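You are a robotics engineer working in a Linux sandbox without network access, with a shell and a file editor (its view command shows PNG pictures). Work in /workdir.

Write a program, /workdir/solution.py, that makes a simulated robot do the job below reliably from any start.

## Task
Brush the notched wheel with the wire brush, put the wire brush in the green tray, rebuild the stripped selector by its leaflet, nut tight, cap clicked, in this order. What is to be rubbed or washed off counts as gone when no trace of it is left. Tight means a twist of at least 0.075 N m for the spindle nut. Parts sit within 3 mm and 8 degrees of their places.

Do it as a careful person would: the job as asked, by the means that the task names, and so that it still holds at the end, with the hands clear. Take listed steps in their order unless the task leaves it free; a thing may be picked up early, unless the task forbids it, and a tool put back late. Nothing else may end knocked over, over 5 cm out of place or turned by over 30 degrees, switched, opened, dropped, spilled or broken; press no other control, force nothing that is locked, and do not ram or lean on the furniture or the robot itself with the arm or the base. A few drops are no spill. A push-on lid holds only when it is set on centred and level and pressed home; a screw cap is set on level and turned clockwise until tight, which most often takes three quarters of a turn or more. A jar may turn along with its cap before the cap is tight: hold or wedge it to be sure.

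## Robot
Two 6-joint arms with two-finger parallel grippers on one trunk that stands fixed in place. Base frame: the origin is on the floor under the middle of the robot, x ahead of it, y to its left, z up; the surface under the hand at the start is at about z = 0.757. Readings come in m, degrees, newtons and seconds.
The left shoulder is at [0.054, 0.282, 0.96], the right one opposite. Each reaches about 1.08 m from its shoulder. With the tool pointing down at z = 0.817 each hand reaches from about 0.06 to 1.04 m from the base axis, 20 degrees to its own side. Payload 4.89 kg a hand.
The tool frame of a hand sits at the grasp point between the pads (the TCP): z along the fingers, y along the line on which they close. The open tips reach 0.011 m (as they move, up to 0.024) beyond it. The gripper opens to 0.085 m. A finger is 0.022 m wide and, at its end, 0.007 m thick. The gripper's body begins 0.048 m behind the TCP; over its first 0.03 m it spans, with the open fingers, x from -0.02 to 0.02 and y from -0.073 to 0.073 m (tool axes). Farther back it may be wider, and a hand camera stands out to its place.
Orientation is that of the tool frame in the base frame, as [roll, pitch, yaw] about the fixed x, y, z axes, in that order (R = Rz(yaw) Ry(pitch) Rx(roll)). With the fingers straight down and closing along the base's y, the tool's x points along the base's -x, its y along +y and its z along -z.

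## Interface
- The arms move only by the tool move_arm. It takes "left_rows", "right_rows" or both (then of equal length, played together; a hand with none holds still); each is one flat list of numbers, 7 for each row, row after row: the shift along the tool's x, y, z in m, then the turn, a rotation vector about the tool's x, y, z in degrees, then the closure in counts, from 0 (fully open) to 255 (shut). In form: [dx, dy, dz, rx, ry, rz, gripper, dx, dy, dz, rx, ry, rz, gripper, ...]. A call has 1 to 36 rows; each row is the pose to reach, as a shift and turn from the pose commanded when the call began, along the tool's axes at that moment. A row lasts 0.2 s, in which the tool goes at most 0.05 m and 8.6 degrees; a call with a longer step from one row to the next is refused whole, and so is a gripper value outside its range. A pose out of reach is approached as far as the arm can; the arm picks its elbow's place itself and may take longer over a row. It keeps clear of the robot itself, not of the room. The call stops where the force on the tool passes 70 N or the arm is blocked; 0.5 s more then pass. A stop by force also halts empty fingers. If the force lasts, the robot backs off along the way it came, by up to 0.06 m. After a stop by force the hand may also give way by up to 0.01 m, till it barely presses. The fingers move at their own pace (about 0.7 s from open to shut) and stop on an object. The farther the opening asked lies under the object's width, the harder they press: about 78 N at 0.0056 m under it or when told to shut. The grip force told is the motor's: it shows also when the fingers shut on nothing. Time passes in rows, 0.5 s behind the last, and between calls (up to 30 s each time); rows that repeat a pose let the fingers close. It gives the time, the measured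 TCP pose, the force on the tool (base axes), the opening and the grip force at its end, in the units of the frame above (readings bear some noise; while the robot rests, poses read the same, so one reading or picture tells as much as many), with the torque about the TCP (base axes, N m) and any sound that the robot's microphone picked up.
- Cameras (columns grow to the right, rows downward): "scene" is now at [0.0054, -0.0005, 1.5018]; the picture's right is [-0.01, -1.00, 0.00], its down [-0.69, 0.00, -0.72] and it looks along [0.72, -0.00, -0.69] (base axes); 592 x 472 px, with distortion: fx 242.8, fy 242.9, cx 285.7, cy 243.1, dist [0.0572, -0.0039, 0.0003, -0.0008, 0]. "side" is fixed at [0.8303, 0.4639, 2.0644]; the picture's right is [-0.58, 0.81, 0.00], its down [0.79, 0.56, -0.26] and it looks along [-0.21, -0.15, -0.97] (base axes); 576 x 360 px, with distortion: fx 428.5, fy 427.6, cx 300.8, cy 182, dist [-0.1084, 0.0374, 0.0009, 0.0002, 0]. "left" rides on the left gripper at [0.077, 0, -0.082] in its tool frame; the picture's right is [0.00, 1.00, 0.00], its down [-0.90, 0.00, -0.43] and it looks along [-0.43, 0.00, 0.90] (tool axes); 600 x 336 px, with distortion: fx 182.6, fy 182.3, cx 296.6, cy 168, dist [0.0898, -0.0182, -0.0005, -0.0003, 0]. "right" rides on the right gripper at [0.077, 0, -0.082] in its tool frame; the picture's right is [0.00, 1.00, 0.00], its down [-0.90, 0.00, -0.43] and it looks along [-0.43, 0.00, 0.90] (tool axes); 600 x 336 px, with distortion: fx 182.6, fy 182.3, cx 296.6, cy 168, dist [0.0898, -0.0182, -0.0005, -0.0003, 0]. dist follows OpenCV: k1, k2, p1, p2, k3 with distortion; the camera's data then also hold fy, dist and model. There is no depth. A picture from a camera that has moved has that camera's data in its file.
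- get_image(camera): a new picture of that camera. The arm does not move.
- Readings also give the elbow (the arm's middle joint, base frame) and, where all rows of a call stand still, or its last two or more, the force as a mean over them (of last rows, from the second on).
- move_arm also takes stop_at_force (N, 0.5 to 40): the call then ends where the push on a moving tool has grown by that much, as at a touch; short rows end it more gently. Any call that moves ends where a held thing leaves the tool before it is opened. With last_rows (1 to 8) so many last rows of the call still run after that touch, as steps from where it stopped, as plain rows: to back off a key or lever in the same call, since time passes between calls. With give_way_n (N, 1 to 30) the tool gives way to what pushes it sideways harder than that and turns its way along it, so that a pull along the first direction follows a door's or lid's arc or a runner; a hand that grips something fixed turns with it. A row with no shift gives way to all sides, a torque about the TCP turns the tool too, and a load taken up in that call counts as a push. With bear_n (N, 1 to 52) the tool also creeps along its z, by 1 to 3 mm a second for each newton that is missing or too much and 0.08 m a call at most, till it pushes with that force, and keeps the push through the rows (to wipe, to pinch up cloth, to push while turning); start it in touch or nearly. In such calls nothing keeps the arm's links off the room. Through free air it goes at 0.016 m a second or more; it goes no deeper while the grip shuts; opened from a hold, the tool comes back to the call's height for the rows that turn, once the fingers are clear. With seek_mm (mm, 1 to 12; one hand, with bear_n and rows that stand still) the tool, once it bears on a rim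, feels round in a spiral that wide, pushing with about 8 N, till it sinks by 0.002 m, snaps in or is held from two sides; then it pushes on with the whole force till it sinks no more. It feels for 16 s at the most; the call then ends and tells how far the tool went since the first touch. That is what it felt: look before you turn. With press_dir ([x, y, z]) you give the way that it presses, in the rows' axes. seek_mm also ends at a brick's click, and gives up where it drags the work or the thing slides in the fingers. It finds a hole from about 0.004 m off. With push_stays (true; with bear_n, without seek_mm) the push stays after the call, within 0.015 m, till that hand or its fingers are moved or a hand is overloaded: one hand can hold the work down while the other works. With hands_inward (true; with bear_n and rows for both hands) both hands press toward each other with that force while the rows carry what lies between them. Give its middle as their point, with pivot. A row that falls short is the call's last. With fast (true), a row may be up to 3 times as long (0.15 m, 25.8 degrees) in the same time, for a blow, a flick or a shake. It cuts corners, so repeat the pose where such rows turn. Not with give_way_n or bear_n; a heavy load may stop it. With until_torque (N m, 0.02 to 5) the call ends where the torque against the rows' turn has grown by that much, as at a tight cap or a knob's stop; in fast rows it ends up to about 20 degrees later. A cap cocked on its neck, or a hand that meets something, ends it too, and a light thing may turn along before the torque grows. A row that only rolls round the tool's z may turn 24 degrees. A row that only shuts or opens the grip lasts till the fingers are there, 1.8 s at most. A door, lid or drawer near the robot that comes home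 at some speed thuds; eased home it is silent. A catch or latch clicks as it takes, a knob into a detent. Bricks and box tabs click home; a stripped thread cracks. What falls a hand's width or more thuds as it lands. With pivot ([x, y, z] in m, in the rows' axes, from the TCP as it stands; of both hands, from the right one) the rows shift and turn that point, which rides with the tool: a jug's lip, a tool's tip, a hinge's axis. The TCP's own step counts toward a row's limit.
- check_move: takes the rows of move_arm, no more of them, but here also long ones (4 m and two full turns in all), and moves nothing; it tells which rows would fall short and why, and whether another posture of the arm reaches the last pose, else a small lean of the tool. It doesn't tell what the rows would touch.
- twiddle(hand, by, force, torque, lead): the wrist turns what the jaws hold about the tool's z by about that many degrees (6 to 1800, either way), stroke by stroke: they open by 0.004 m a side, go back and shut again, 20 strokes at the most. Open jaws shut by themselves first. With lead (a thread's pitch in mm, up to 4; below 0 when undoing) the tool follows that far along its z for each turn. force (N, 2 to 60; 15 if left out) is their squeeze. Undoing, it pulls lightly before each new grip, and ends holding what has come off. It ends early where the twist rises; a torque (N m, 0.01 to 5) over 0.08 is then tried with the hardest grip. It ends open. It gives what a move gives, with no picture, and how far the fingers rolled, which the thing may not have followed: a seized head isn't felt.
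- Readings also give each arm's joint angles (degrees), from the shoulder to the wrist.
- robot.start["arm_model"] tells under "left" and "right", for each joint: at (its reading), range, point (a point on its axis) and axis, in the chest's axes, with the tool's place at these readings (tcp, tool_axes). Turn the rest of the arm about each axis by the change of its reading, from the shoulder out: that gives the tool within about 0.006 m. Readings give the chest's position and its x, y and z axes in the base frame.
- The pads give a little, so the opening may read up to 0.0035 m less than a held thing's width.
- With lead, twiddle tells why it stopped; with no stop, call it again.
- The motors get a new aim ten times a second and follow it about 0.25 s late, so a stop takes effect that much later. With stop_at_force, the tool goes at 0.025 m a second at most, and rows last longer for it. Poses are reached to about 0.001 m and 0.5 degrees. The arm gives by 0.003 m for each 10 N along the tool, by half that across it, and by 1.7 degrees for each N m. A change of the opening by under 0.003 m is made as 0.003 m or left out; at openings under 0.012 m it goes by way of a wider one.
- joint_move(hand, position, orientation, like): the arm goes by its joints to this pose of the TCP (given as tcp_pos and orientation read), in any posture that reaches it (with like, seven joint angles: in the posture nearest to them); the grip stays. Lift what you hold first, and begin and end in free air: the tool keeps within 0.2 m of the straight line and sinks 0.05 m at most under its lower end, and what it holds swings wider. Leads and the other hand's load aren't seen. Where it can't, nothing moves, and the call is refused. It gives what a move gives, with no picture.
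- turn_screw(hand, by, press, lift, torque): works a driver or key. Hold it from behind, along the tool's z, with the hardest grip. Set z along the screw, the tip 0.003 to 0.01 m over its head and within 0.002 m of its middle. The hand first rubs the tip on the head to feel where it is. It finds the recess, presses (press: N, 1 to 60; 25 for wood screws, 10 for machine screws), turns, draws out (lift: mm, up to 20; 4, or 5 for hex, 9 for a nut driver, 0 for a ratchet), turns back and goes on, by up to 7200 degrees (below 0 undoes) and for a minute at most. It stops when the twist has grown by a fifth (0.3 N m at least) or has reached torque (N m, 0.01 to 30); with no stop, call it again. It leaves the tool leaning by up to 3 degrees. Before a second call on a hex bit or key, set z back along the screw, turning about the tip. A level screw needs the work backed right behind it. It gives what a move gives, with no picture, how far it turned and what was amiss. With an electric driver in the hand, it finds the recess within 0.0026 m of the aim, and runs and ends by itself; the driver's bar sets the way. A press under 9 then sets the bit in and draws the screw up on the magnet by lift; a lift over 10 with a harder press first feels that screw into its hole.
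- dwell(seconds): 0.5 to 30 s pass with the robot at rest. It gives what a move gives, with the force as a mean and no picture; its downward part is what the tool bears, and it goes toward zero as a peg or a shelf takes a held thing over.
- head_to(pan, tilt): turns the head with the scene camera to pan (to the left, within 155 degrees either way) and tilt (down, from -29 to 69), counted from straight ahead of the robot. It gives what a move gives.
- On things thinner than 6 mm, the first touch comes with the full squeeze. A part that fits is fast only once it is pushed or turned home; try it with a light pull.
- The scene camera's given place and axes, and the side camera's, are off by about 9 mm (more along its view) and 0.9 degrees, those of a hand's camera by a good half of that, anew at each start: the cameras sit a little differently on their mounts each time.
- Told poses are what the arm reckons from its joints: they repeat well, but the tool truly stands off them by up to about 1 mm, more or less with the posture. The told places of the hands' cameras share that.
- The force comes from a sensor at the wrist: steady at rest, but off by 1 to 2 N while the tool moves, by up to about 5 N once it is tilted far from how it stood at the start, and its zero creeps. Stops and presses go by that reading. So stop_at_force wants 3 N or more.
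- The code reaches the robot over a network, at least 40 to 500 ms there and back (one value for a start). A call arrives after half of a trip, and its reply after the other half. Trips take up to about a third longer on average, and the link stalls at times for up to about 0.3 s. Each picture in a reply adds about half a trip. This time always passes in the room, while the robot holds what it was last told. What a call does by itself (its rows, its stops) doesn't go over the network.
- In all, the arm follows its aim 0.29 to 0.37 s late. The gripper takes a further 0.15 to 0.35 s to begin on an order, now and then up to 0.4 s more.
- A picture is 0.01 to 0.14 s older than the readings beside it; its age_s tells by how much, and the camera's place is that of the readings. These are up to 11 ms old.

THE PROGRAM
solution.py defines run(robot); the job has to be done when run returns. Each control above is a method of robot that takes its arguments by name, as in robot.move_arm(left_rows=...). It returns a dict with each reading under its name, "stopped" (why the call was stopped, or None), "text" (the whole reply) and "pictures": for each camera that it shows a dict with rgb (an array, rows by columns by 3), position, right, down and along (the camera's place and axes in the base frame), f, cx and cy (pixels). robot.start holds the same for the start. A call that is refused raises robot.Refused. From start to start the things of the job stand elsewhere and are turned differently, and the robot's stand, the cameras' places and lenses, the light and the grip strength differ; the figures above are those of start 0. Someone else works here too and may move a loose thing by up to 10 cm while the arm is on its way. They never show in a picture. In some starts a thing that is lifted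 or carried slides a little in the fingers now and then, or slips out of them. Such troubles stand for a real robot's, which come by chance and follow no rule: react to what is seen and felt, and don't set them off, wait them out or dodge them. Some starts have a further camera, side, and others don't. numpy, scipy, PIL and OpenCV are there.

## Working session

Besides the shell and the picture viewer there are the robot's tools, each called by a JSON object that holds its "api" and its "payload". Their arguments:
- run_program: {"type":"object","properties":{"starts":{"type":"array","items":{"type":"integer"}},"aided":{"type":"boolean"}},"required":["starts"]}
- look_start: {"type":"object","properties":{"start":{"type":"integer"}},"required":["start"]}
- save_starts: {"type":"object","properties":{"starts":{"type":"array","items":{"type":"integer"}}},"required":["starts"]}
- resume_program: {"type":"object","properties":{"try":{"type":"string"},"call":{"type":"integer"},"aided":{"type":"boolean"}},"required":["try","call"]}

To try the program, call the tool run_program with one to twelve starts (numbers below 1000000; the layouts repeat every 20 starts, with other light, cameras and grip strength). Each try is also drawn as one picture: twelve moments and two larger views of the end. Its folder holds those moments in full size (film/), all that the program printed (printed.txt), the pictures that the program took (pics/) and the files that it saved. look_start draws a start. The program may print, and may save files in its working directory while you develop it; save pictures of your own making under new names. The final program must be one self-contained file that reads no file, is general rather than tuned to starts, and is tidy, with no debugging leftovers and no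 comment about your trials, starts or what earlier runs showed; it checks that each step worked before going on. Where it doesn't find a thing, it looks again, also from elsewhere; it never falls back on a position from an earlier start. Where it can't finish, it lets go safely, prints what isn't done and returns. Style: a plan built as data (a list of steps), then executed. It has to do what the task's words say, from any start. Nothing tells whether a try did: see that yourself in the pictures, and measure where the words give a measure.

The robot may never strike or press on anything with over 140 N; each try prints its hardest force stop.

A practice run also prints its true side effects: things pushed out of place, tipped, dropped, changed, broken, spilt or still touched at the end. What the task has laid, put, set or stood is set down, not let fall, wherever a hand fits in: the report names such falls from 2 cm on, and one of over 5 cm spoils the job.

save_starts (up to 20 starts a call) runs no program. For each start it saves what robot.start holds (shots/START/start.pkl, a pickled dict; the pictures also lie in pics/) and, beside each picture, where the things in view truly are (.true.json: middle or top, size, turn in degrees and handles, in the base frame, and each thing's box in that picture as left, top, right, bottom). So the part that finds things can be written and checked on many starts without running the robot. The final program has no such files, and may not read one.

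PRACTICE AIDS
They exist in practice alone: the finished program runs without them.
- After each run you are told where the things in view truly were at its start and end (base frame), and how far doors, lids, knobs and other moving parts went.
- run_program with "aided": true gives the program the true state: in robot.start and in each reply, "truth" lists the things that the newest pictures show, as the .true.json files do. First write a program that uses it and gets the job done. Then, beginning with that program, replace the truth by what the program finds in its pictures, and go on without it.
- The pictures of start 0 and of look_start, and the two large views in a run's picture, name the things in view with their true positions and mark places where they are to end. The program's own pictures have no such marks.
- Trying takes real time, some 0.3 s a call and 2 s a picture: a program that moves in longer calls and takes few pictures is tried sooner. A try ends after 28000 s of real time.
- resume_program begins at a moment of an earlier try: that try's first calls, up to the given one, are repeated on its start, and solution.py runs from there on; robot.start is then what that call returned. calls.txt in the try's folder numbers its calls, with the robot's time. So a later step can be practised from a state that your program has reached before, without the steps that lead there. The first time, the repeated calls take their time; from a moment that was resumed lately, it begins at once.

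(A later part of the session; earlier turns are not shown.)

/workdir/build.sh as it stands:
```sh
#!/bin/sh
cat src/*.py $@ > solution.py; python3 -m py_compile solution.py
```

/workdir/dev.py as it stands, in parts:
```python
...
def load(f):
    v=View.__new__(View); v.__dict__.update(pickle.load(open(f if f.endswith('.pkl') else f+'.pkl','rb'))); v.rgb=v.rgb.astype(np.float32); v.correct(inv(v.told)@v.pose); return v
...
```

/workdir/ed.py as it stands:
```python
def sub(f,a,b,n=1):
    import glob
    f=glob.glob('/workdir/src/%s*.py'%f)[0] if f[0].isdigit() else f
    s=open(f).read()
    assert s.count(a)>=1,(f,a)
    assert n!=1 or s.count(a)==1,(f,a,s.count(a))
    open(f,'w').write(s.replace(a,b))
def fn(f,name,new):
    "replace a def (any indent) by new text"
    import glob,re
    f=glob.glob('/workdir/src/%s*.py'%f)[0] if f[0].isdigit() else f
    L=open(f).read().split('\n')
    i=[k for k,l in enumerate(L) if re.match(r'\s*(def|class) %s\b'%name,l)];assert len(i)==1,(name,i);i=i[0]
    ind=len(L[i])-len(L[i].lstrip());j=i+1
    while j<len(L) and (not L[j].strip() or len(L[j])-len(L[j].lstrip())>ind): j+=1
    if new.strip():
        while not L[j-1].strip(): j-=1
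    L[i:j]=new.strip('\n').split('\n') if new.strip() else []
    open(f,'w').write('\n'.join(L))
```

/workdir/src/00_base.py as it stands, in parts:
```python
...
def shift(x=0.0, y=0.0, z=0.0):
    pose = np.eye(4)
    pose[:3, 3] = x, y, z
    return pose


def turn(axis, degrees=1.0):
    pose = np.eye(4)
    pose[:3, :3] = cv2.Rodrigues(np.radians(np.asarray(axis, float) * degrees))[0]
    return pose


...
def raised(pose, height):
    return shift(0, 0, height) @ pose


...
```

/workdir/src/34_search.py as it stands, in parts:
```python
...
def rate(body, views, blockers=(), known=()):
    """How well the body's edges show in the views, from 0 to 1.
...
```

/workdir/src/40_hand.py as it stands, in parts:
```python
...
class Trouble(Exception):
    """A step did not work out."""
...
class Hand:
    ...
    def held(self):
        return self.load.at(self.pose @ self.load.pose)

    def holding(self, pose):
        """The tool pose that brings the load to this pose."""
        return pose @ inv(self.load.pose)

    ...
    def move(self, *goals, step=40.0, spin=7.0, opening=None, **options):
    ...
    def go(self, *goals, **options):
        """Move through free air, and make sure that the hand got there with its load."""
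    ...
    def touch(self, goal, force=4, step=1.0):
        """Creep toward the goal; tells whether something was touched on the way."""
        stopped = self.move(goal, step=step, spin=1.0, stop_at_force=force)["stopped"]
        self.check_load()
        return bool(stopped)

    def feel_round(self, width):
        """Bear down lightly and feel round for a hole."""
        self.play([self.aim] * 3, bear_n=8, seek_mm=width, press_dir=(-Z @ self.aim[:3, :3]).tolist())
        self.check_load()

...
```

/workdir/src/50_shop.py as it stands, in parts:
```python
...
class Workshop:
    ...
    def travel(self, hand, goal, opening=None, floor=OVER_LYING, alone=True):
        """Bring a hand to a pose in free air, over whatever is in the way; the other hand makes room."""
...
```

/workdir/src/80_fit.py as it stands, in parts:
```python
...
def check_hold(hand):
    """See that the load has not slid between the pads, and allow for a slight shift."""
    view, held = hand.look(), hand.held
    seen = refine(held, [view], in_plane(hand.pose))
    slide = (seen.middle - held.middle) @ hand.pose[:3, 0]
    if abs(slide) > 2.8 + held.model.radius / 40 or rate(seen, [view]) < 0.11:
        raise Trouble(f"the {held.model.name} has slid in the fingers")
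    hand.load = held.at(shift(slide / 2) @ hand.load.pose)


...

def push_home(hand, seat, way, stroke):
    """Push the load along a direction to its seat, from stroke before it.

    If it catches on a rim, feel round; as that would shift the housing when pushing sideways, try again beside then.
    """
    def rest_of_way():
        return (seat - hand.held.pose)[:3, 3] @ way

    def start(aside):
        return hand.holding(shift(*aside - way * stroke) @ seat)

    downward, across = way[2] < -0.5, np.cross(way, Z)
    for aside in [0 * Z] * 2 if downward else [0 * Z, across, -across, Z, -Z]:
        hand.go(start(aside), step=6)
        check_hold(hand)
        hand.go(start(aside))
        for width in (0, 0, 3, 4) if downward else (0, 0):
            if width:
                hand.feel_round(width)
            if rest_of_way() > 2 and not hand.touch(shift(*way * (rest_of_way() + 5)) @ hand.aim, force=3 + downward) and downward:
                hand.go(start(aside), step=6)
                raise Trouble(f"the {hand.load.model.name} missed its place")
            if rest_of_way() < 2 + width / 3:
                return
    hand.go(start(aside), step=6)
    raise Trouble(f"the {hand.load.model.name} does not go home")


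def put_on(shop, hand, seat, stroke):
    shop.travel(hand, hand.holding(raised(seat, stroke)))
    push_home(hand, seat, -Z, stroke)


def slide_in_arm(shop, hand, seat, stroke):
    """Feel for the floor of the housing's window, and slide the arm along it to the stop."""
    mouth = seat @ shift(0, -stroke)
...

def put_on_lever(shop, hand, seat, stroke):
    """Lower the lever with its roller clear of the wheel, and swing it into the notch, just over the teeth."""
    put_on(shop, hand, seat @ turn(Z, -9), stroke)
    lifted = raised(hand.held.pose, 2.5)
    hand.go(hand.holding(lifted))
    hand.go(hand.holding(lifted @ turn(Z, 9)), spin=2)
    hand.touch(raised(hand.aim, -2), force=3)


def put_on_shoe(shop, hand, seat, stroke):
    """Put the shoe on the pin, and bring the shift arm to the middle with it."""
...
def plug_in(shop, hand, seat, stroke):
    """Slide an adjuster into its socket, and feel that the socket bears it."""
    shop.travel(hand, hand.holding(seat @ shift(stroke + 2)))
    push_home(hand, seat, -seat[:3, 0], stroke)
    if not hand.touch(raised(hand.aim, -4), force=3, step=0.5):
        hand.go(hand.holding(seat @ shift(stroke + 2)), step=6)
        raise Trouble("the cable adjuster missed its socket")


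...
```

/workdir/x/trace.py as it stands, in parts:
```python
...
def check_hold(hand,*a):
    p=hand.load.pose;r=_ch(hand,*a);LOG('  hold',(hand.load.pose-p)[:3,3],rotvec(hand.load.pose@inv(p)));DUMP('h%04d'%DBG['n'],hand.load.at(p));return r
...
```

View /workdir/v/a.png

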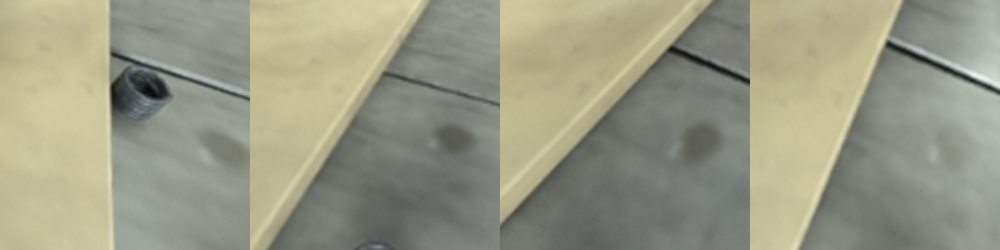

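```bash
cd /workdir && cat > t.py <<'E'
from ed import *
fn('80','push_home','''
def push_home(hand, seat, way, stroke):
    """Push the load along a direction to its seat, from stroke before it.

    If it catches on a rim, feel round; as that would shift the housing when pushing sideways, try again beside then.
    """
    def rest_of_way():
        return (seat - hand.held.pose)[:3, 3] @ way

    def start(aside):
        return hand.holding(shift(*aside - way * stroke) @ seat)

    def creep():
        """Push lightly for as long as the load gets on; tells whether it met anything."""
        before, touched = np.inf, True
        while touched and 1.5 < rest_of_way() < before - 0.5:
            before = rest_of_way()
            touched = hand.touch(shift(*way * (before + 5)) @ hand.aim, force=4 if downward else 3.5)
        return touched

    downward, across = way[2] < -0.5, np.cross(way, Z)
    for aside in 0.7 * np.array([0 * Z] * 2 if downward else [0 * Z, across, -across, -Z, Z]):
        hand.go(start(aside), step=6)
        check_hold(hand)
        hand.go(start(aside))
        for width in (0, 3, 4) if downward else (0,):
            if width:
                hand.feel_round(width)
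            if not creep() and downward:
                break
            if rest_of_way() < 2 + width / 3:
                return
    hand.go(start(aside), step=6)
    raise Trouble(f"the {hand.load.model.name} does not go home")
''')
fn('80','put_on_lever','''
def put_on_lever(shop, hand, seat, stroke):
    """Lower the lever with its roller clear of the wheel, and swing it into the notch, just over the teeth."""
    put_on(shop, hand, seat @ turn(Z, -9), stroke)
    lifted = raised(hand.held.pose, 2.5)
    hand.go(hand.holding(lifted))
    hand.go(hand.holding(lifted @ turn(Z, 8)), spin=2)
    hand.move(hand.holding(lifted @ turn(Z, 14)), spin=0.5, until_torque=0.06)
    hand.touch(raised(hand.aim, -2), force=3)
''')
sub('80','''    if abs(slide) > 2.8 + held.model.radius / 40 or rate(seen, [view]) < 0.11:''','''    if abs(slide) > 2.2 + held.model.radius / 30 or rate(seen, [view]) < 0.11:''')
sub('80','''    shop.travel(hand, hand.holding(seat @ shift(stroke + 2)))
    push_home''','''    shop.travel(hand, hand.holding(seat @ shift(stroke + 2)))
    if hand.gap < 12.7 * shop.scale - 0.6:
        raise Trouble("the cable adjuster has rolled in the fingers")
    push_home''')
E
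python3 t.py; ./build.sh x/dbg.py x/trace.py; grep -h " of 1[12]\.[0-9]" runs/030*/log.txt -B8 | grep -A8 "w 12.7" | grep " of " | sed 's/.*gap//' | sort | uniq -c
```

```text
      1  11.6 of 11.8
      5  11.9 of 12.1
      1  12.0 of 11.8
      2  12.0 of 11.9
      3  12.0 of 12.0
      2  12.0 of 12.1
      1  12.1 of 12.3
      1  12.4 of 12.3
```

{"api": "run_program", "payload": {"starts": [8,10,11,12,13,14], "aided": true}}

```text
start 8: the program ran to its end; ended at 1533 s after 865 calls; force stops 0; side effects: none; picture: runs/031_start8/film.png
truly, at the start (base frame, m): wire brush middle [0.792, 0.027, 0.781], turned 78.0 degrees; notched wheel middle [0.575, 0.127, 0.789], turned 1.0 degrees; green tray top [0.556, -0.259, 0.77], turned -81.0 degrees; shift arm middle [0.47, 0.031, 0.779], turned -18.0 degrees; selector spindle middle [0.641, 0.053, 0.807], turned -87.0 degrees; lever spring middle [0.65, 0.38, 0.781], turned 97.0 degrees; detent lever middle [0.469, 0.217, 0.775], turned -45.0 degrees; brass shoe middle [0.571, 0.447, 0.78], turned -89.0 degrees; cable adjuster middle [0.533, 0.051, 0.78], turned 3.0 degrees; cable adjuster middle [0.537, -0.013, 0.78], turned 3.0 degrees; spindle nut middle [0.553, 0.326, 0.779], turned -169.0 degrees; black pivot cap middle [0.508, 0.433, 0.78], turned -148.0 degrees; green tray middle [0.556, -0.259, 0.773], turned -81.0 degrees; selector housing middle [0.619, 0.258, 0.819], turned -87.0 degrees; selector wheel middle [0.829, 0.481, 0.813], turned to 0.0 degrees (shut -36.0, open 36.0); roller lever middle [0.829, 0.528, 0.82], turned to 0.1 degrees (shut 0.0, open 18.0)
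truly, at the end (base frame, m): wire brush middle [0.555, -0.26, 0.785], turned -80.0 degrees; notched wheel middle [0.618, 0.257, 0.848], turned -88.0 degrees; green tray top [0.556, -0.259, 0.77], turned -81.0 degrees; shift arm middle [0.597, 0.256, 0.809], turned -87.0 degrees; selector spindle middle [0.618, 0.257, 0.831], turned -88.0 degrees; lever spring middle [0.641, 0.302, 0.842], turned 157.0 degrees; detent lever middle [0.63, 0.301, 0.848], turned -84.0 degrees; brass shoe middle [0.571, 0.254, 0.813], turned -89.0 degrees; cable adjuster middle [0.652, 0.198, 0.843], turned 2.0 degrees; cable adjuster middle [0.631, 0.197, 0.843], turned 3.0 degrees; spindle nut middle [0.618, 0.257, 0.861], turned -127.0 degrees; black pivot cap middle [0.641, 0.302, 0.863], turned -158.0 degrees; piston middle [0.528, -0.469, 0.794], turned -57.0 degrees; stator plate middle [0.519, -0.555, 0.777], turned -77.0 degrees; grease tin lid middle [0.469, -0.803, 0.812], turned -87.0 degrees
truly, parts that move: selector wheel turns from -36 (shut) to 36 (open) degrees: 0 at the start, 0 to 0 on the way, 0 at the end; roller lever turns from 0 (shut) to 18 (open) degrees: 0.1 at the start, 0.1 to 0.1 on the way, 0.1 at the end; degreaser spray trigger turns from 0 (shut) to 20 (open) degrees: -0 at the start, -0 to -0 on the way, -0 at the end; lever roller turns from 0 (shut) to 360 (open) degrees: 0.1 at the start, 0.1 to 0.1 on the way, 0.1 at the end

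start 10: the program ran to its end; ended at 2187 s after 1155 calls; force stops 0; side effects: none; picture: runs/031_start10/film.png
truly, at the start (base frame, m): wire brush middle [0.991, -0.273, 0.782], turned 165.0 degrees; notched wheel middle [0.835, -0.07, 0.791], turned 170.0 degrees; green tray top [0.752, -0.44, 0.771], turned -74.0 degrees; shift arm middle [0.781, -0.239, 0.786], turned -81.0 degrees; selector spindle middle [0.802, -0.132, 0.808], turned -93.0 degrees; lever spring middle [0.716, -0.038, 0.783], turned -132.0 degrees; detent lever middle [0.766, 0.355, 0.782], turned -116.0 degrees; brass shoe middle [0.708, 0.025, 0.781], turned -93.0 degrees; cable adjuster middle [0.695, -0.122, 0.782], turned -3.0 degrees; cable adjuster middle [0.692, -0.185, 0.782], turned -3.0 degrees; spindle nut middle [0.81, 0.206, 0.781], turned 5.0 degrees; black pivot cap middle [0.844, 0.267, 0.781], turned -169.0 degrees; green tray middle [0.752, -0.44, 0.774], turned -74.0 degrees; selector parts board middle [0.758, 0.065, 0.781], turned -93.0 degrees; selector housing middle [0.803, 0.072, 0.82], turned -93.0 degrees; piston middle [0.631, -0.64, 0.798], turned -63.0 degrees
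truly, at the end (base frame, m): wire brush middle [0.752, -0.439, 0.786], turned 105.0 degrees; notched wheel middle [0.802, 0.071, 0.849], turned -94.0 degrees; green tray top [0.752, -0.44, 0.771], turned -74.0 degrees; shift arm middle [0.782, 0.073, 0.81], turned -94.0 degrees; selector spindle middle [0.803, 0.072, 0.832], turned -95.0 degrees; lever spring middle [0.831, 0.113, 0.843], turned -67.0 degrees; detent lever middle [0.819, 0.113, 0.849], turned -95.0 degrees; brass shoe middle [0.756, 0.074, 0.814], turned 85.0 degrees; cable adjuster middle [0.83, 0.01, 0.844], turned -4.0 degrees; cable adjuster middle [0.808, 0.011, 0.844], turned -4.0 degrees; spindle nut middle [0.803, 0.072, 0.861], turned 33.0 degrees; black pivot cap middle [0.83, 0.113, 0.863], turned -109.0 degrees; piston middle [0.631, -0.64, 0.798], turned -63.0 degrees
truly, parts that move: roller lever turns from 0 (shut) to 18 (open) degrees: 0 at the start, 0 to 0 on the way, 0 at the end; selector wheel turns from -36 (shut) to 36 (open) degrees: 0 at the start, 0 to 0 on the way, 0 at the end; degreaser spray trigger turns from 0 (shut) to 20 (open) degrees: -0 at the start, -0 to -0 on the way, -0 at the end; lever roller turns from 0 (shut) to 360 (open) degrees: 0.1 at the start, 0.1 to 0.1 on the way, 0.1 at the end
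put on the spring: the lever spring slipped from the fingers
put on the cap: the pivot cap slipped from the fingers
put on the brass shoe: the brass shoe slipped from the fingers

start 11: the program ran to its end; ended at 1494 s after 899 calls; force stops 0; side effects: none; picture: runs/031_start11/film.png
truly, at the start (base frame, m): wire brush middle [0.947, -0.146, 0.766], turned 80.0 degrees; notched wheel middle [0.702, -0.008, 0.773], turned -25.0 degrees; green tray top [0.757, -0.387, 0.756], turned -70.0 degrees; shift arm middle [0.618, 0.164, 0.769], turned 39.0 degrees; selector spindle middle [0.771, -0.062, 0.791], turned -85.0 degrees; lever spring middle [0.752, 0.252, 0.767], turned -100.0 degrees; detent lever middle [0.665, 0.101, 0.766], turned 43.0 degrees; brass shoe middle [0.678, 0.057, 0.765], turned 56.0 degrees; cable adjuster middle [0.67, -0.065, 0.766], turned 5.0 degrees; cable adjuster middle [0.675, -0.125, 0.766], turned 5.0 degrees; spindle nut middle [0.657, 0.272, 0.765], turned 162.0 degrees; black pivot cap middle [0.728, 0.395, 0.765], turned -144.0 degrees; selector housing middle [0.747, 0.131, 0.802], turned -85.0 degrees; selector parts board middle [0.706, 0.118, 0.765], turned -85.0 degrees; green tray middle [0.757, -0.387, 0.759], turned -70.0 degrees
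truly, at the end (base frame, m): wire brush middle [0.758, -0.388, 0.77], turned -69.0 degrees; notched wheel middle [0.747, 0.13, 0.829], turned -85.0 degrees; green tray top [0.757, -0.387, 0.756], turned -70.0 degrees; shift arm middle [0.726, 0.129, 0.792], turned -85.0 degrees; selector spindle middle [0.746, 0.131, 0.814], turned -86.0 degrees; lever spring middle [0.767, 0.173, 0.824], turned -35.0 degrees; detent lever middle [0.756, 0.172, 0.829], turned -84.0 degrees; brass shoe middle [0.702, 0.127, 0.797], turned 92.0 degrees; cable adjuster middle [0.78, 0.076, 0.825], turned 3.0 degrees; cable adjuster middle [0.76, 0.074, 0.825], turned 4.0 degrees; spindle nut middle [0.746, 0.131, 0.841], turned 124.0 degrees; black pivot cap middle [0.767, 0.173, 0.843], turned -147.0 degrees; piston middle [0.674, -0.597, 0.783], turned -55.0 degrees
truly, parts that move: roller lever turns from 0 (shut) to 18 (open) degrees: 0.1 at the start, 0.1 to 0.1 on the way, 0.1 at the end; selector wheel turns from -36 (shut) to 36 (open) degrees: 0 at the start, 0 to 0 on the way, 0 at the end; lever roller turns from 0 (shut) to 360 (open) degrees: 0.2 at the start, 0.2 to 0.2 on the way, 0.2 at the end
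screw the nut tight: the spindle nut has been moved

start 12: the program ran to its end; ended at 1647 s after 850 calls; force stops 0; side effects: none; picture: runs/031_start12/film.png
truly, at the start (base frame, m): wire brush middle [0.938, 0.046, 0.78], turned 173.0 degrees; notched wheel middle [0.664, 0.175, 0.791], turned 101.0 degrees; green tray top [0.648, -0.229, 0.77], turned -76.0 degrees; shift arm middle [0.665, 0.409, 0.784], turned 13.0 degrees; selector spindle middle [0.684, 0.104, 0.805], turned -79.0 degrees; lever spring middle [0.553, 0.115, 0.781], turned -15.0 degrees; detent lever middle [0.553, 0.456, 0.78], turned -141.0 degrees; brass shoe middle [0.514, 0.31, 0.78], turned -168.0 degrees; cable adjuster middle [0.583, 0.09, 0.78], turned 11.0 degrees; cable adjuster middle [0.594, 0.031, 0.78], turned 11.0 degrees; spindle nut middle [0.541, 0.405, 0.779], turned 128.0 degrees; black pivot cap middle [0.582, 0.514, 0.78], turned 47.0 degrees; selector housing middle [0.641, 0.293, 0.817], turned -79.0 degrees; selector parts board middle [0.6, 0.276, 0.78], turned -79.0 degrees; green tray middle [0.648, -0.229, 0.773], turned -76.0 degrees
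truly, at the end (base frame, m): wire brush middle [0.647, -0.228, 0.784], turned 104.0 degrees; notched wheel middle [0.64, 0.293, 0.844], turned -81.0 degrees; green tray top [0.648, -0.229, 0.77], turned -76.0 degrees; shift arm middle [0.62, 0.29, 0.807], turned -80.0 degrees; selector spindle middle [0.64, 0.293, 0.828], turned -81.0 degrees; lever spring middle [0.657, 0.337, 0.838], turned 80.0 degrees; detent lever middle [0.646, 0.335, 0.844], turned -79.0 degrees; brass shoe middle [0.596, 0.285, 0.811], turned -82.0 degrees; cable adjuster middle [0.679, 0.242, 0.839], turned 8.0 degrees; cable adjuster middle [0.659, 0.238, 0.839], turned 10.0 degrees; spindle nut middle [0.64, 0.293, 0.856], turned 38.0 degrees; black pivot cap middle [0.656, 0.338, 0.858], turned 35.0 degrees; piston middle [0.642, -0.438, 0.798], turned -49.0 degrees; stator plate middle [0.642, -0.525, 0.778], turned -69.0 degrees
truly, parts that move: roller lever turns from 0 (shut) to 18 (open) degrees: 0.1 at the start, 0.1 to 0.1 on the way, 0.1 at the end; selector wheel turns from -36 (shut) to 36 (open) degrees: 0 at the start, 0 to 0 on the way, 0 at the end; degreaser spray trigger turns from 0 (shut) to 20 (open) degrees: -0 at the start, -0 to -0 on the way, -0 at the end; lever roller turns from 0 (shut) to 360 (open) degrees: 0.2 at the start, 0.2 to 0.2 on the way, 0.2 at the end

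start 13: the program ran to its end; ended at 1722 s after 871 calls; force stops 0; side effects: none; picture: runs/031_start13/film.png
truly, at the start (base frame, m): wire brush middle [0.793, -0.252, 0.784], turned 71.0 degrees; notched wheel middle [0.605, -0.07, 0.794], turned 84.0 degrees; green tray top [0.573, -0.44, 0.773], turned -75.0 degrees; shift arm middle [0.572, -0.19, 0.787], turned 111.0 degrees; selector spindle middle [0.627, -0.15, 0.809], turned -91.0 degrees; lever spring middle [0.543, -0.003, 0.784], turned 97.0 degrees; detent lever middle [0.471, 0.179, 0.775], turned -33.0 degrees; brass shoe middle [0.572, 0.156, 0.783], turned 15.0 degrees; cable adjuster middle [0.523, -0.143, 0.783], turned -1.0 degrees; cable adjuster middle [0.522, -0.205, 0.783], turned -1.0 degrees; spindle nut middle [0.606, 0.169, 0.783], turned -83.0 degrees; black pivot cap middle [0.52, 0.222, 0.783], turned -140.0 degrees; green tray middle [0.573, -0.44, 0.776], turned -75.0 degrees; selector housing middle [0.623, 0.05, 0.821], turned -91.0 degrees; selector parts board middle [0.579, 0.041, 0.783], turned -91.0 degrees; rubber clog middle [0.846, -0.58, 0.803], turned -96.0 degrees
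truly, at the end (base frame, m): wire brush middle [0.575, -0.441, 0.788], turned -75.0 degrees; notched wheel middle [0.622, 0.049, 0.849], turned -92.0 degrees; green tray top [0.573, -0.44, 0.774], turned -75.0 degrees; shift arm middle [0.602, 0.05, 0.811], turned -93.0 degrees; selector spindle middle [0.622, 0.049, 0.833], turned -92.0 degrees; lever spring middle [0.649, 0.091, 0.843], turned 123.0 degrees; detent lever middle [0.637, 0.091, 0.849], turned -94.0 degrees; brass shoe middle [0.576, 0.051, 0.815], turned 87.0 degrees; cable adjuster middle [0.65, -0.011, 0.844], turned -3.0 degrees; cable adjuster middle [0.63, -0.01, 0.844], turned -3.0 degrees; spindle nut middle [0.622, 0.049, 0.862], turned -87.0 degrees; black pivot cap middle [0.648, 0.091, 0.863], turned -132.0 degrees; gear selector leaflet middle [0.622, 0.663, 0.904], turned -104.0 degrees; piston middle [0.474, -0.667, 0.799], turned -61.0 degrees; green tray middle [0.573, -0.44, 0.776], turned -75.0 degrees; stator plate middle [0.457, -0.751, 0.779], turned -81.0 degrees
truly, parts that move: roller lever turns from 0 (shut) to 18 (open) degrees: 0.1 at the start, 0.1 to 0.1 on the way, 0.1 at the end; selector wheel turns from -36 (shut) to 36 (open) degrees: 0 at the start, 0 to 0 on the way, 0 at the end; lever roller turns from 0 (shut) to 360 (open) degrees: 0.2 at the start, 0.2 to 0.2 on the way, 0.2 at the end

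start 14: the program ran to its end; ended at 1357 s after 690 calls; force stops 0; side effects: none; picture: runs/031_start14/film.png
truly, at the start (base frame, m): wire brush middle [0.847, -0.148, 0.768], turned 66.0 degrees; notched wheel middle [0.651, -0.064, 0.776], turned -164.0 degrees; green tray top [0.616, -0.442, 0.758], turned -96.0 degrees; shift arm middle [0.628, 0.093, 0.772], turned -104.0 degrees; selector spindle middle [0.71, -0.127, 0.794], turned -94.0 degrees; lever spring middle [0.728, 0.386, 0.761], turned 129.0 degrees; detent lever middle [0.666, 0.395, 0.76], turned -48.0 degrees; brass shoe middle [0.661, 0.242, 0.768], turned 18.0 degrees; cable adjuster middle [0.607, -0.115, 0.768], turned -4.0 degrees; cable adjuster middle [0.602, -0.176, 0.768], turned -4.0 degrees; spindle nut middle [0.718, 0.258, 0.767], turned 17.0 degrees; black pivot cap middle [0.67, 0.296, 0.768], turned 37.0 degrees; selector housing middle [0.717, 0.071, 0.805], turned -94.0 degrees; selector parts board middle [0.673, 0.065, 0.768], turned -94.0 degrees; selector wheel middle [0.956, 0.265, 0.801], turned to 0.0 degrees (shut -36.0, open 36.0); roller lever middle [0.963, 0.311, 0.808], turned to 0.0 degrees (shut 0.0, open 18.0)
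truly, at the end (base frame, m): 
truly, parts that move: selector wheel turns from -36 (shut) to 36 (open) degrees: 0 at the start, 0 to 0 on the way, 0 at the end; roller lever turns from 0 (shut) to 18 (open) degrees: 0 at the start, 0 to 0 on the way, 0 at the end; lever roller turns from 0 (shut) to 360 (open) degrees: 0.1 at the start, 0.1 to 0.1 on the way, 0.1 at the end
put on the spring: no hand can get at the lever spring
put on the spring: no hand can get at the lever spring
put on the spring: no hand can get at the lever spring
put on the spring: no hand can get at the lever spring
put on the spring: no hand can get at the lever spring
put on the spring: no hand can get at the lever spring
put on the spring: no hand can get at the lever spring
```

```bash
cd /workdir; ./sm 031
```

```text
== runs/031_start10
272 dirty [-35.6, -17.8, 0, 17.8, 35.6];308 dirty [];594 thud;594 !! put on the spring: the lever spring slipped from the fingers;761 thud;761 !! put on the cap: the pivot cap slipped from the fingers;885 feel_round [-44.2 25.7 86. ] y90;975 !! put on the brass shoe: the brass shoe slipped from the fingers;1144 ALL DONE;1155 END 472 MB [];
h-93 whee 1,0,75 y-1 | arm 0,-21,35 y-1 | spin 0,1,58 y-2 | spri -44,27,69 y26 | leve -43,15,75 y-2 t4 | shoe 1,-48,39 y178 | adju 63,32,70 y89 t93 | adju 63,9,70 y89 t93
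== runs/031_start11
249 dirty [-35.6, -17.8, 0, 17.8, 35.6];285 dirty [];479 NOT THERE spindle nut;479 !! screw the nut tight: the spindle nut has been moved;887 ALL DONE;899 END 491 MB [];
h-85 whee 1,2,75 y0 | arm 0,-21,35 y0 | spin 0,1,58 y-1 | spri -43,27,69 y50 | leve -43,15,75 y1 t2 | shoe 0,-47,40 y177 | adju 62,32,70 y88 t93 | adju 63,10,70 y89 t93 | nut 0,1,88 y-151 | cap -43,27,90 y-62
== runs/031_start12
263 dirty [-35.6, -17.8, 0, 17.8, 35.6];301 dirty [];839 ALL DONE;850 END 487 MB [];
h-80 whee 0,1,75 y-1 | arm -1,-21,35 y0 | spin 0,1,57 y-1 | spri -44,27,68 y160 | leve -44,15,75 y1 t3 | shoe 0,-48,39 y-2 | adju 62,33,69 y88 t94 | adju 62,10,69 y90 t93 | nut 0,1,88 y118
== runs/031_start13
259 dirty [-35.6, -17.8, 0, 17.8, 35.6];294 dirty [];860 ALL DONE;871 END 478 MB [];
h-91 whee 1,1,75 y-1 | arm 0,-21,35 y-2 t1 | spin 1,1,58 y-1 | spri -44,28,68 y-146 | leve -43,16,75 y-3 t4 | shoe 0,-48,39 y178 t1 | adju 64,31,70 y88 t94 | adju 63,10,70 y88 t93 | nut 1,1,89 y4 | cap -44,27,90 y-41
== runs/031_start14
314 dirty [-35.6, -17.8, 0, 17.8, 35.6];351 dirty [];625 !! put on the spring: no hand can get at the lever spring;634 !! put on the spring: no hand can get at the lever spring;643 !! put on the spring: no hand can get at the lever spring;652 !! put on the spring: no hand can get at the lever spring;661 !! put on the spring: no hand can get at the lever spring;670 !! put on the spring: no hand can get at the lever spring;679 !! put on the spring: no hand can get at the lever spring;679 FAILED;690 END 537 MB [];
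h-94 whee 0,1,74 y-3 | arm -2,-22,34 y-3 | spin -1,0,57 y-3 | nut 0,1,88 y13
== runs/031_start8
252 dirty [-35.6, -17.8, 0, 17.8, 35.6];287 dirty [];854 ALL DONE;865 END 460 MB [];
h-87 whee 1,0,75 y-1 | arm 1,-21,35 y0 | spin 1,0,57 y-1 | spri -44,26,69 y-116 | leve -43,15,75 y3 t2 | shoe 2,-48,39 y-2 | adju 63,32,70 y89 t93 | adju 63,11,70 y90 t93 | nut 1,0,88 y-40
```

```bash
cd /workdir && ls && ./st 031_start14 10 | tail -60
```

```text
__pycache__
bak
build.sh
cfg.json
cov.py
dev.py
ed.py
ev.py
fake.py
fits.p
geo.py
leaf.py
lg
lib0.py
lint.py
mont.py
pics
runs
seat.py
sh.py
shapefit.py
shots
sm
solution.py
src
st
start0
t.py
t2.py
tab.py
tune.py
v
vs.py
x
616 STEP 10 put on the spring
625 confirm spring L1.12 [-315.3 -10.6 -2.5] y90 t0
625 !! put on the spring: no hand can get at the lever spring
634 confirm spring L1.19 [-315.4 -10.6 -2.5] y92 t0
634 !! put on the spring: no hand can get at the lever spring
643 confirm spring L1.19 [-315.4 -10.6 -2.5] y90 t0
643 !! put on the spring: no hand can get at the lever spring
652 confirm spring L1.07 [-315.2 -10.6 -2.5] y90 t0
652 !! put on the spring: no hand can get at the lever spring
661 confirm spring L1.16 [-315.3 -10.8 -2.5] y89 t0
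661 !! put on the spring: no hand can get at the lever spring
670 confirm spring L1.11 [-315.3 -10.6 -2.5] y92 t0
670 !! put on the spring: no hand can get at the lever spring
679 confirm spring L1.16 [-315.3 -10.5 -2.5] y90 t0
679 !! put on the spring: no hand can get at the lever spring
679 FAILED
690 END 537 MB []
```

```bash
cd /workdir && cat src/60_handle.py
```

```text
# ---------------------------------------------------------------- taking and setting down

STAND_OFF = 25.0
STEEPEST = 62.0


class Hold(namedtuple("Hold", "cost hand body tool grip opening")):
    def tool_at(self, pose):
        """The tool's pose once the body is at this pose."""
        return pose @ inv(self.body.pose) @ self.tool


def cost_of(choice):
    return choice[0]


def points_down(tool):
    return tool[2, 2] < -np.cos(np.radians(STEEPEST))


def ways_to_hold(body, grips, hands, relief, seat=None, twins=None):
    """The holds that have room at the body (and reach its seat, if one is given), the best first."""
    def finger_room(twin, grip):
        width = grip.width * body.scale
        tools = [(cost, tool) for cost, tool in grip.eased(twin) if relief.lift(apply(tool, finger_points(round(width))), 0) < -0.2]
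        for (room, margin, extra), (cost, tool) in itertools.product(((4, 3, 0), (3, 1, 8), (1.5, 1, 20)), tools):
            if relief.lift(apply(tool, finger_points(round(width + 2 * room))), margin) < -0.2:
                yield cost + extra, tool, min(width + 2 * room, FULL_GAP), margin

    holds = []
    for twin, grip in itertools.product([body.at(body.pose @ scaled(t, body.scale)) for t in twins or body.model.twins], grips):
        if not points_down(twin.pose @ grip.attitude):
            continue
        for (cost, tool, opening, margin), hand in itertools.product(sorted(finger_room(twin, grip), key=cost_of)[:1], hands):
            later = [] if seat is None else [raised(grip.tool(twin.at(seat)), height) for height in (0, 70)]
            if hand.reaches(raised(tool, STAND_OFF), *later) and all(
                    hand.clearance(tool @ shift(0, 0, -back), opening, relief, margin) > 0.2 for back in (0, 8, STAND_OFF)):
                holds.append(Hold(cost + sum(map(hand.strain, [tool] + later[:1])), hand, twin, tool, grip, opening))
    return sorted(holds, key=cost_of)


def grips_from_above(body):
    """Rough grips across a body, however it lies."""
    for yaw, point in itertools.product(range(0, 360, 15), body.world([body.model.mass_centre, body.model.head])):
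        frame = shift(*point[:2], body.foot) @ turn(Z, yaw)
        x, y, z = apply(inv(frame), body.world(body.model.skin[::10])).T
        for ahead, share in itertools.product((0, -7.5, 7.5), (0.15, 0.6)):
            between = np.abs(x + ahead) < 12
            low, high = y[between].min(), y[between].max()
            middle = apply(frame, (0, (low + high) / 2, share * z[between].max()))
            if high - low < FULL_GAP - 7:
                cost = (high - low) + abs(ahead) / 2 + 30 * share
                grip = Grip(body.local(middle), 0, (high - low) / body.scale, 0, 0, ahead, cost, rough=True)
                grip.attitude[:3, :3] = (inv(body.pose) @ frame @ DOWN)[:3, :3]
                yield grip


def lies_free(shop, body, relief):
    return relief.height(body.feelers, 30).max() < shop.bench + 1


def free_places(shop, body, rests, relief):
    """The body on a free spot of the bench in front of the board, in each of these rests and turned all round."""
    for rest, spin in itertools.product(rests, spins(30)):
        turned = body.at(shop.front @ spin @ rest)
        for aside, back in itertools.product((0, 70, -70, 140, -140, 210, -210), (0, -35)):
            placed = body.at(shift(*apply(shop.front, (back, aside, 0)) - [*turned.middle[:2], turned.foot]) @ turned.pose)
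            if lies_free(shop, placed, relief) and apply(inv(shop.front), placed.feelers)[:, 0].min() > -80:
                yield placed
                break


def plan_move(holds, places, relief):
    """The best of these holds and places (given with their costs) for moving a body, or None."""
    pairs = [(hold, cost, placed.pose, hold.tool_at(placed.pose)) for hold in holds for cost, placed in places]
    pairs = [(hold.cost + cost + hold.hand.strain(tool), hold, pose, tool) for hold, cost, pose, tool in pairs if points_down(tool)]
    best = np.inf, None
    for cost, hold, pose, tool in sorted(pairs, key=cost_of):
        if cost >= best[0]:
            break
        drop = max(0.0, 0.5 - hold.hand.clearance(tool, hold.opening, relief, 1))
        if drop < 10:
            best = min(best, (cost + 4 * drop, (hold, pose)), key=cost_of)
    return best[1]


def plan_pass(shop, body, relief):
    """A hold, the other hand's grip and a pose in the air for handing a body over, or None."""
    plans, front = [], shop.front
    for giving, taking in body.model.passes:
        for hold in ways_to_hold(body, [giving], shop.hands, relief):
            giver, taker = hold.hand, shop.other(hold.hand)
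            a, b = giving.attitude[:3, 2], taking.attitude[:3, 2]
            attitude = np.eye(4)
            attitude[:3, :3] = Rotation.align_vectors([-Z, Y * giver.side], [unit(a + b), unit(b - a)])[0].as_matrix()
            for back, yaw in itertools.product((0, 50, 100), (0, 25, -25)):
                pose = front @ shift(back, 0, 130) @ turn(Z, yaw) @ attitude
                tools = hold.tool_at(pose), taking.tool(body.at(pose))
                if giver.is_clear(tools[0], relief, hold.opening) and taker.is_clear(tools[1], relief, 40):
                    plans.append((hold.cost + giver.strain(tools[0]) + taker.strain(tools[1]) + abs(yaw), hold, taking, pose))
    return min(plans, key=cost_of)[1:] if plans else None


def pick(shop, body, hold):
    hand, tool, name = hold.hand, hold.tool, body.model.name
    ready = tool @ shift(0, 0, -STAND_OFF)
    shop.travel(hand, ready, hold.opening)
    if not is_still_there(body, hand.look()):
        raise Trouble(f"the {name} has been moved")
    hand.touch(tool, force=6, step=4)
    if length((hand.pose - tool)[:3, 3]) > 2:
        hand.go(ready, step=8)
        raise Trouble(f"the fingers met something at the {name}")
    hand.grip(0)
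    if hand.gap < 3 or abs(hand.gap - hold.grip.width * body.scale) > 2 and not hold.grip.rough:
        hand.grip(hold.opening)
        hand.go(ready, step=8)
        raise Trouble(f"the fingers missed the {name}")
    held = inv(tool) @ hold.body.pose
    held[:3, 3] += (inv(hand.pose) @ tool)[:3, 3] * [1, 0, 1]
    hand.load, hand.heard_snap = hold.body.at(held), False
    shop.loose.remove(body)
    hand.go(raised(hand.aim, STAND_OFF), step=5)


def let_go(hand):
    """Open the fingers a little and draw them back; gives the body where it was left."""
    body, hand.load = hand.held, None
    hand.grip(hand.gap + 7)
    hand.go(hand.aim @ shift(0, 0, -STAND_OFF), step=6)
    return body


def set_down(shop, hand, pose):
    """Lower the load to this pose until it bears, and leave it there."""
    tool = hand.holding(pose)
    shop.travel(hand, raised(tool, 16))
    hand.touch(raised(tool, -4), step=1.5)
    body = let_go(hand)
    shop.loose.append(Body(body.model, pose, body.scale))


def pass_over(shop, giver, grip, pose):
    """Hand the load over at this pose; gives the hand that has it then."""
    taker = shop.other(giver)
    shop.travel(giver, giver.holding(pose))
    check_hold(giver)
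    body = giver.held
    tool, width = grip.tool(body), grip.width * body.scale
    shop.travel(taker, taker.within_reach(tool @ shift(0, 0, -150)), width + 14)
    taker.go(tool @ shift(0, 0, -STAND_OFF))
    if not taker.touch(tool, force=6, step=4):
        taker.grip(0)
    if abs(taker.gap - width) > 3:
        taker.grip(width + 14)
        taker.go(tool @ shift(0, 0, -100), step=10)
        shop.park(taker)
        raise Trouble(f"the {body.model.name} could not be handed over")
    taker.load = body.at(inv(tool) @ body.pose)
    let_go(giver)
    giver.go(giver.within_reach(giver.aim @ shift(0, 0, -100)))
    shop.park(giver)
    return taker


def rearrange(shop, body, grips, hands, seat):
    """Move a body one stage nearer to being taken with one of the grips: upright, on its side or into the open."""
    part, relief = body.model, shop.relief(without=body)
    free_hands = [hand for hand in shop.hands if not hand.load]
    holds = ways_to_hold(body, part.carries, free_hands, relief)
    places = list(free_places(shop, body, part.rests, relief))
    move = plan_move(holds, [(hold.cost + 5 * placed.middle[2], placed) for placed in places
                             for hold in ways_to_hold(placed, grips, hands, relief, seat)[:1]], relief)
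    if not move and angle(body.pose[:3, 2], Z) > 115:
        move = plan_move(holds, [(0, placed) for placed in places], relief)
    if not move and len(free_hands) == 2:
        handover = plan_pass(shop, body, relief)
        if handover:
            hold, grip, pose = handover
            pick(shop, body, hold)
            return empty_hand(shop, pass_over(shop, hold.hand, grip, pose))
        holds = ways_to_hold(body, list(grips_from_above(body)), free_hands, relief, twins=UPRIGHT)
        as_it_lies = shift(*-body.pose[:3, 3]) @ body.pose
        move = plan_move(holds, [(0, placed) for placed in free_places(shop, body, [as_it_lies], relief)], relief)
    if not move:
        raise Trouble(f"no hand can get at the {part.name}")
    hold, pose = move
    pick(shop, body, hold)
    return set_down(shop, hold.hand, pose)


def make_ready(shop, part, grips, hands, seat=None):
    """Find a part, and move or turn it over until one of these hands can take it with one of these grips."""
    for _ in range(5):
        body = locate(shop, part)
        if not body:
            raise Trouble(f"the {part.name} is not to be found")
        holds = ways_to_hold(body, grips, hands, shop.relief(without=body), seat)
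        if holds:
            return body, holds[0]
        rearrange(shop, body, grips, hands, seat)
    raise Trouble(f"the {part.name} does not come to lie right")


def fetch(shop, part, grips, hands, seat=None):
    """Take a part; gives the hand that holds it."""
    body, hold = make_ready(shop, part, grips, hands, seat)
    pick(shop, body, hold)
    return hold.hand


def empty_hand(shop, hand):
    """After trouble: note where a lost load fell, or set a held one down on the bench."""
    if hand.lost_load:
        body = let_go(hand)
        fallen = body.line @ body.model.rests[0] @ shift(*-body.model.middle)
        shop.loose.append(shop.ground().rested(Body(body.model, fallen, body.scale)))
    elif hand.load:
        relief, body = shop.relief(), hand.held
        for rest in (*body.model.rests, DOWN @ hand.load.pose):
            poses = [placed.pose for placed in free_places(shop, body, [rest], relief) if points_down(hand.holding(placed.pose))
                     and hand.clearance(hand.holding(placed.pose), hand.gap + 7, relief, 1) > -10]
            if poses:
                return set_down(shop, hand, min(poses, key=lambda pose: hand.strain(hand.holding(pose))))
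        raise Trouble(f"there is no room for the {body.model.name}")
```

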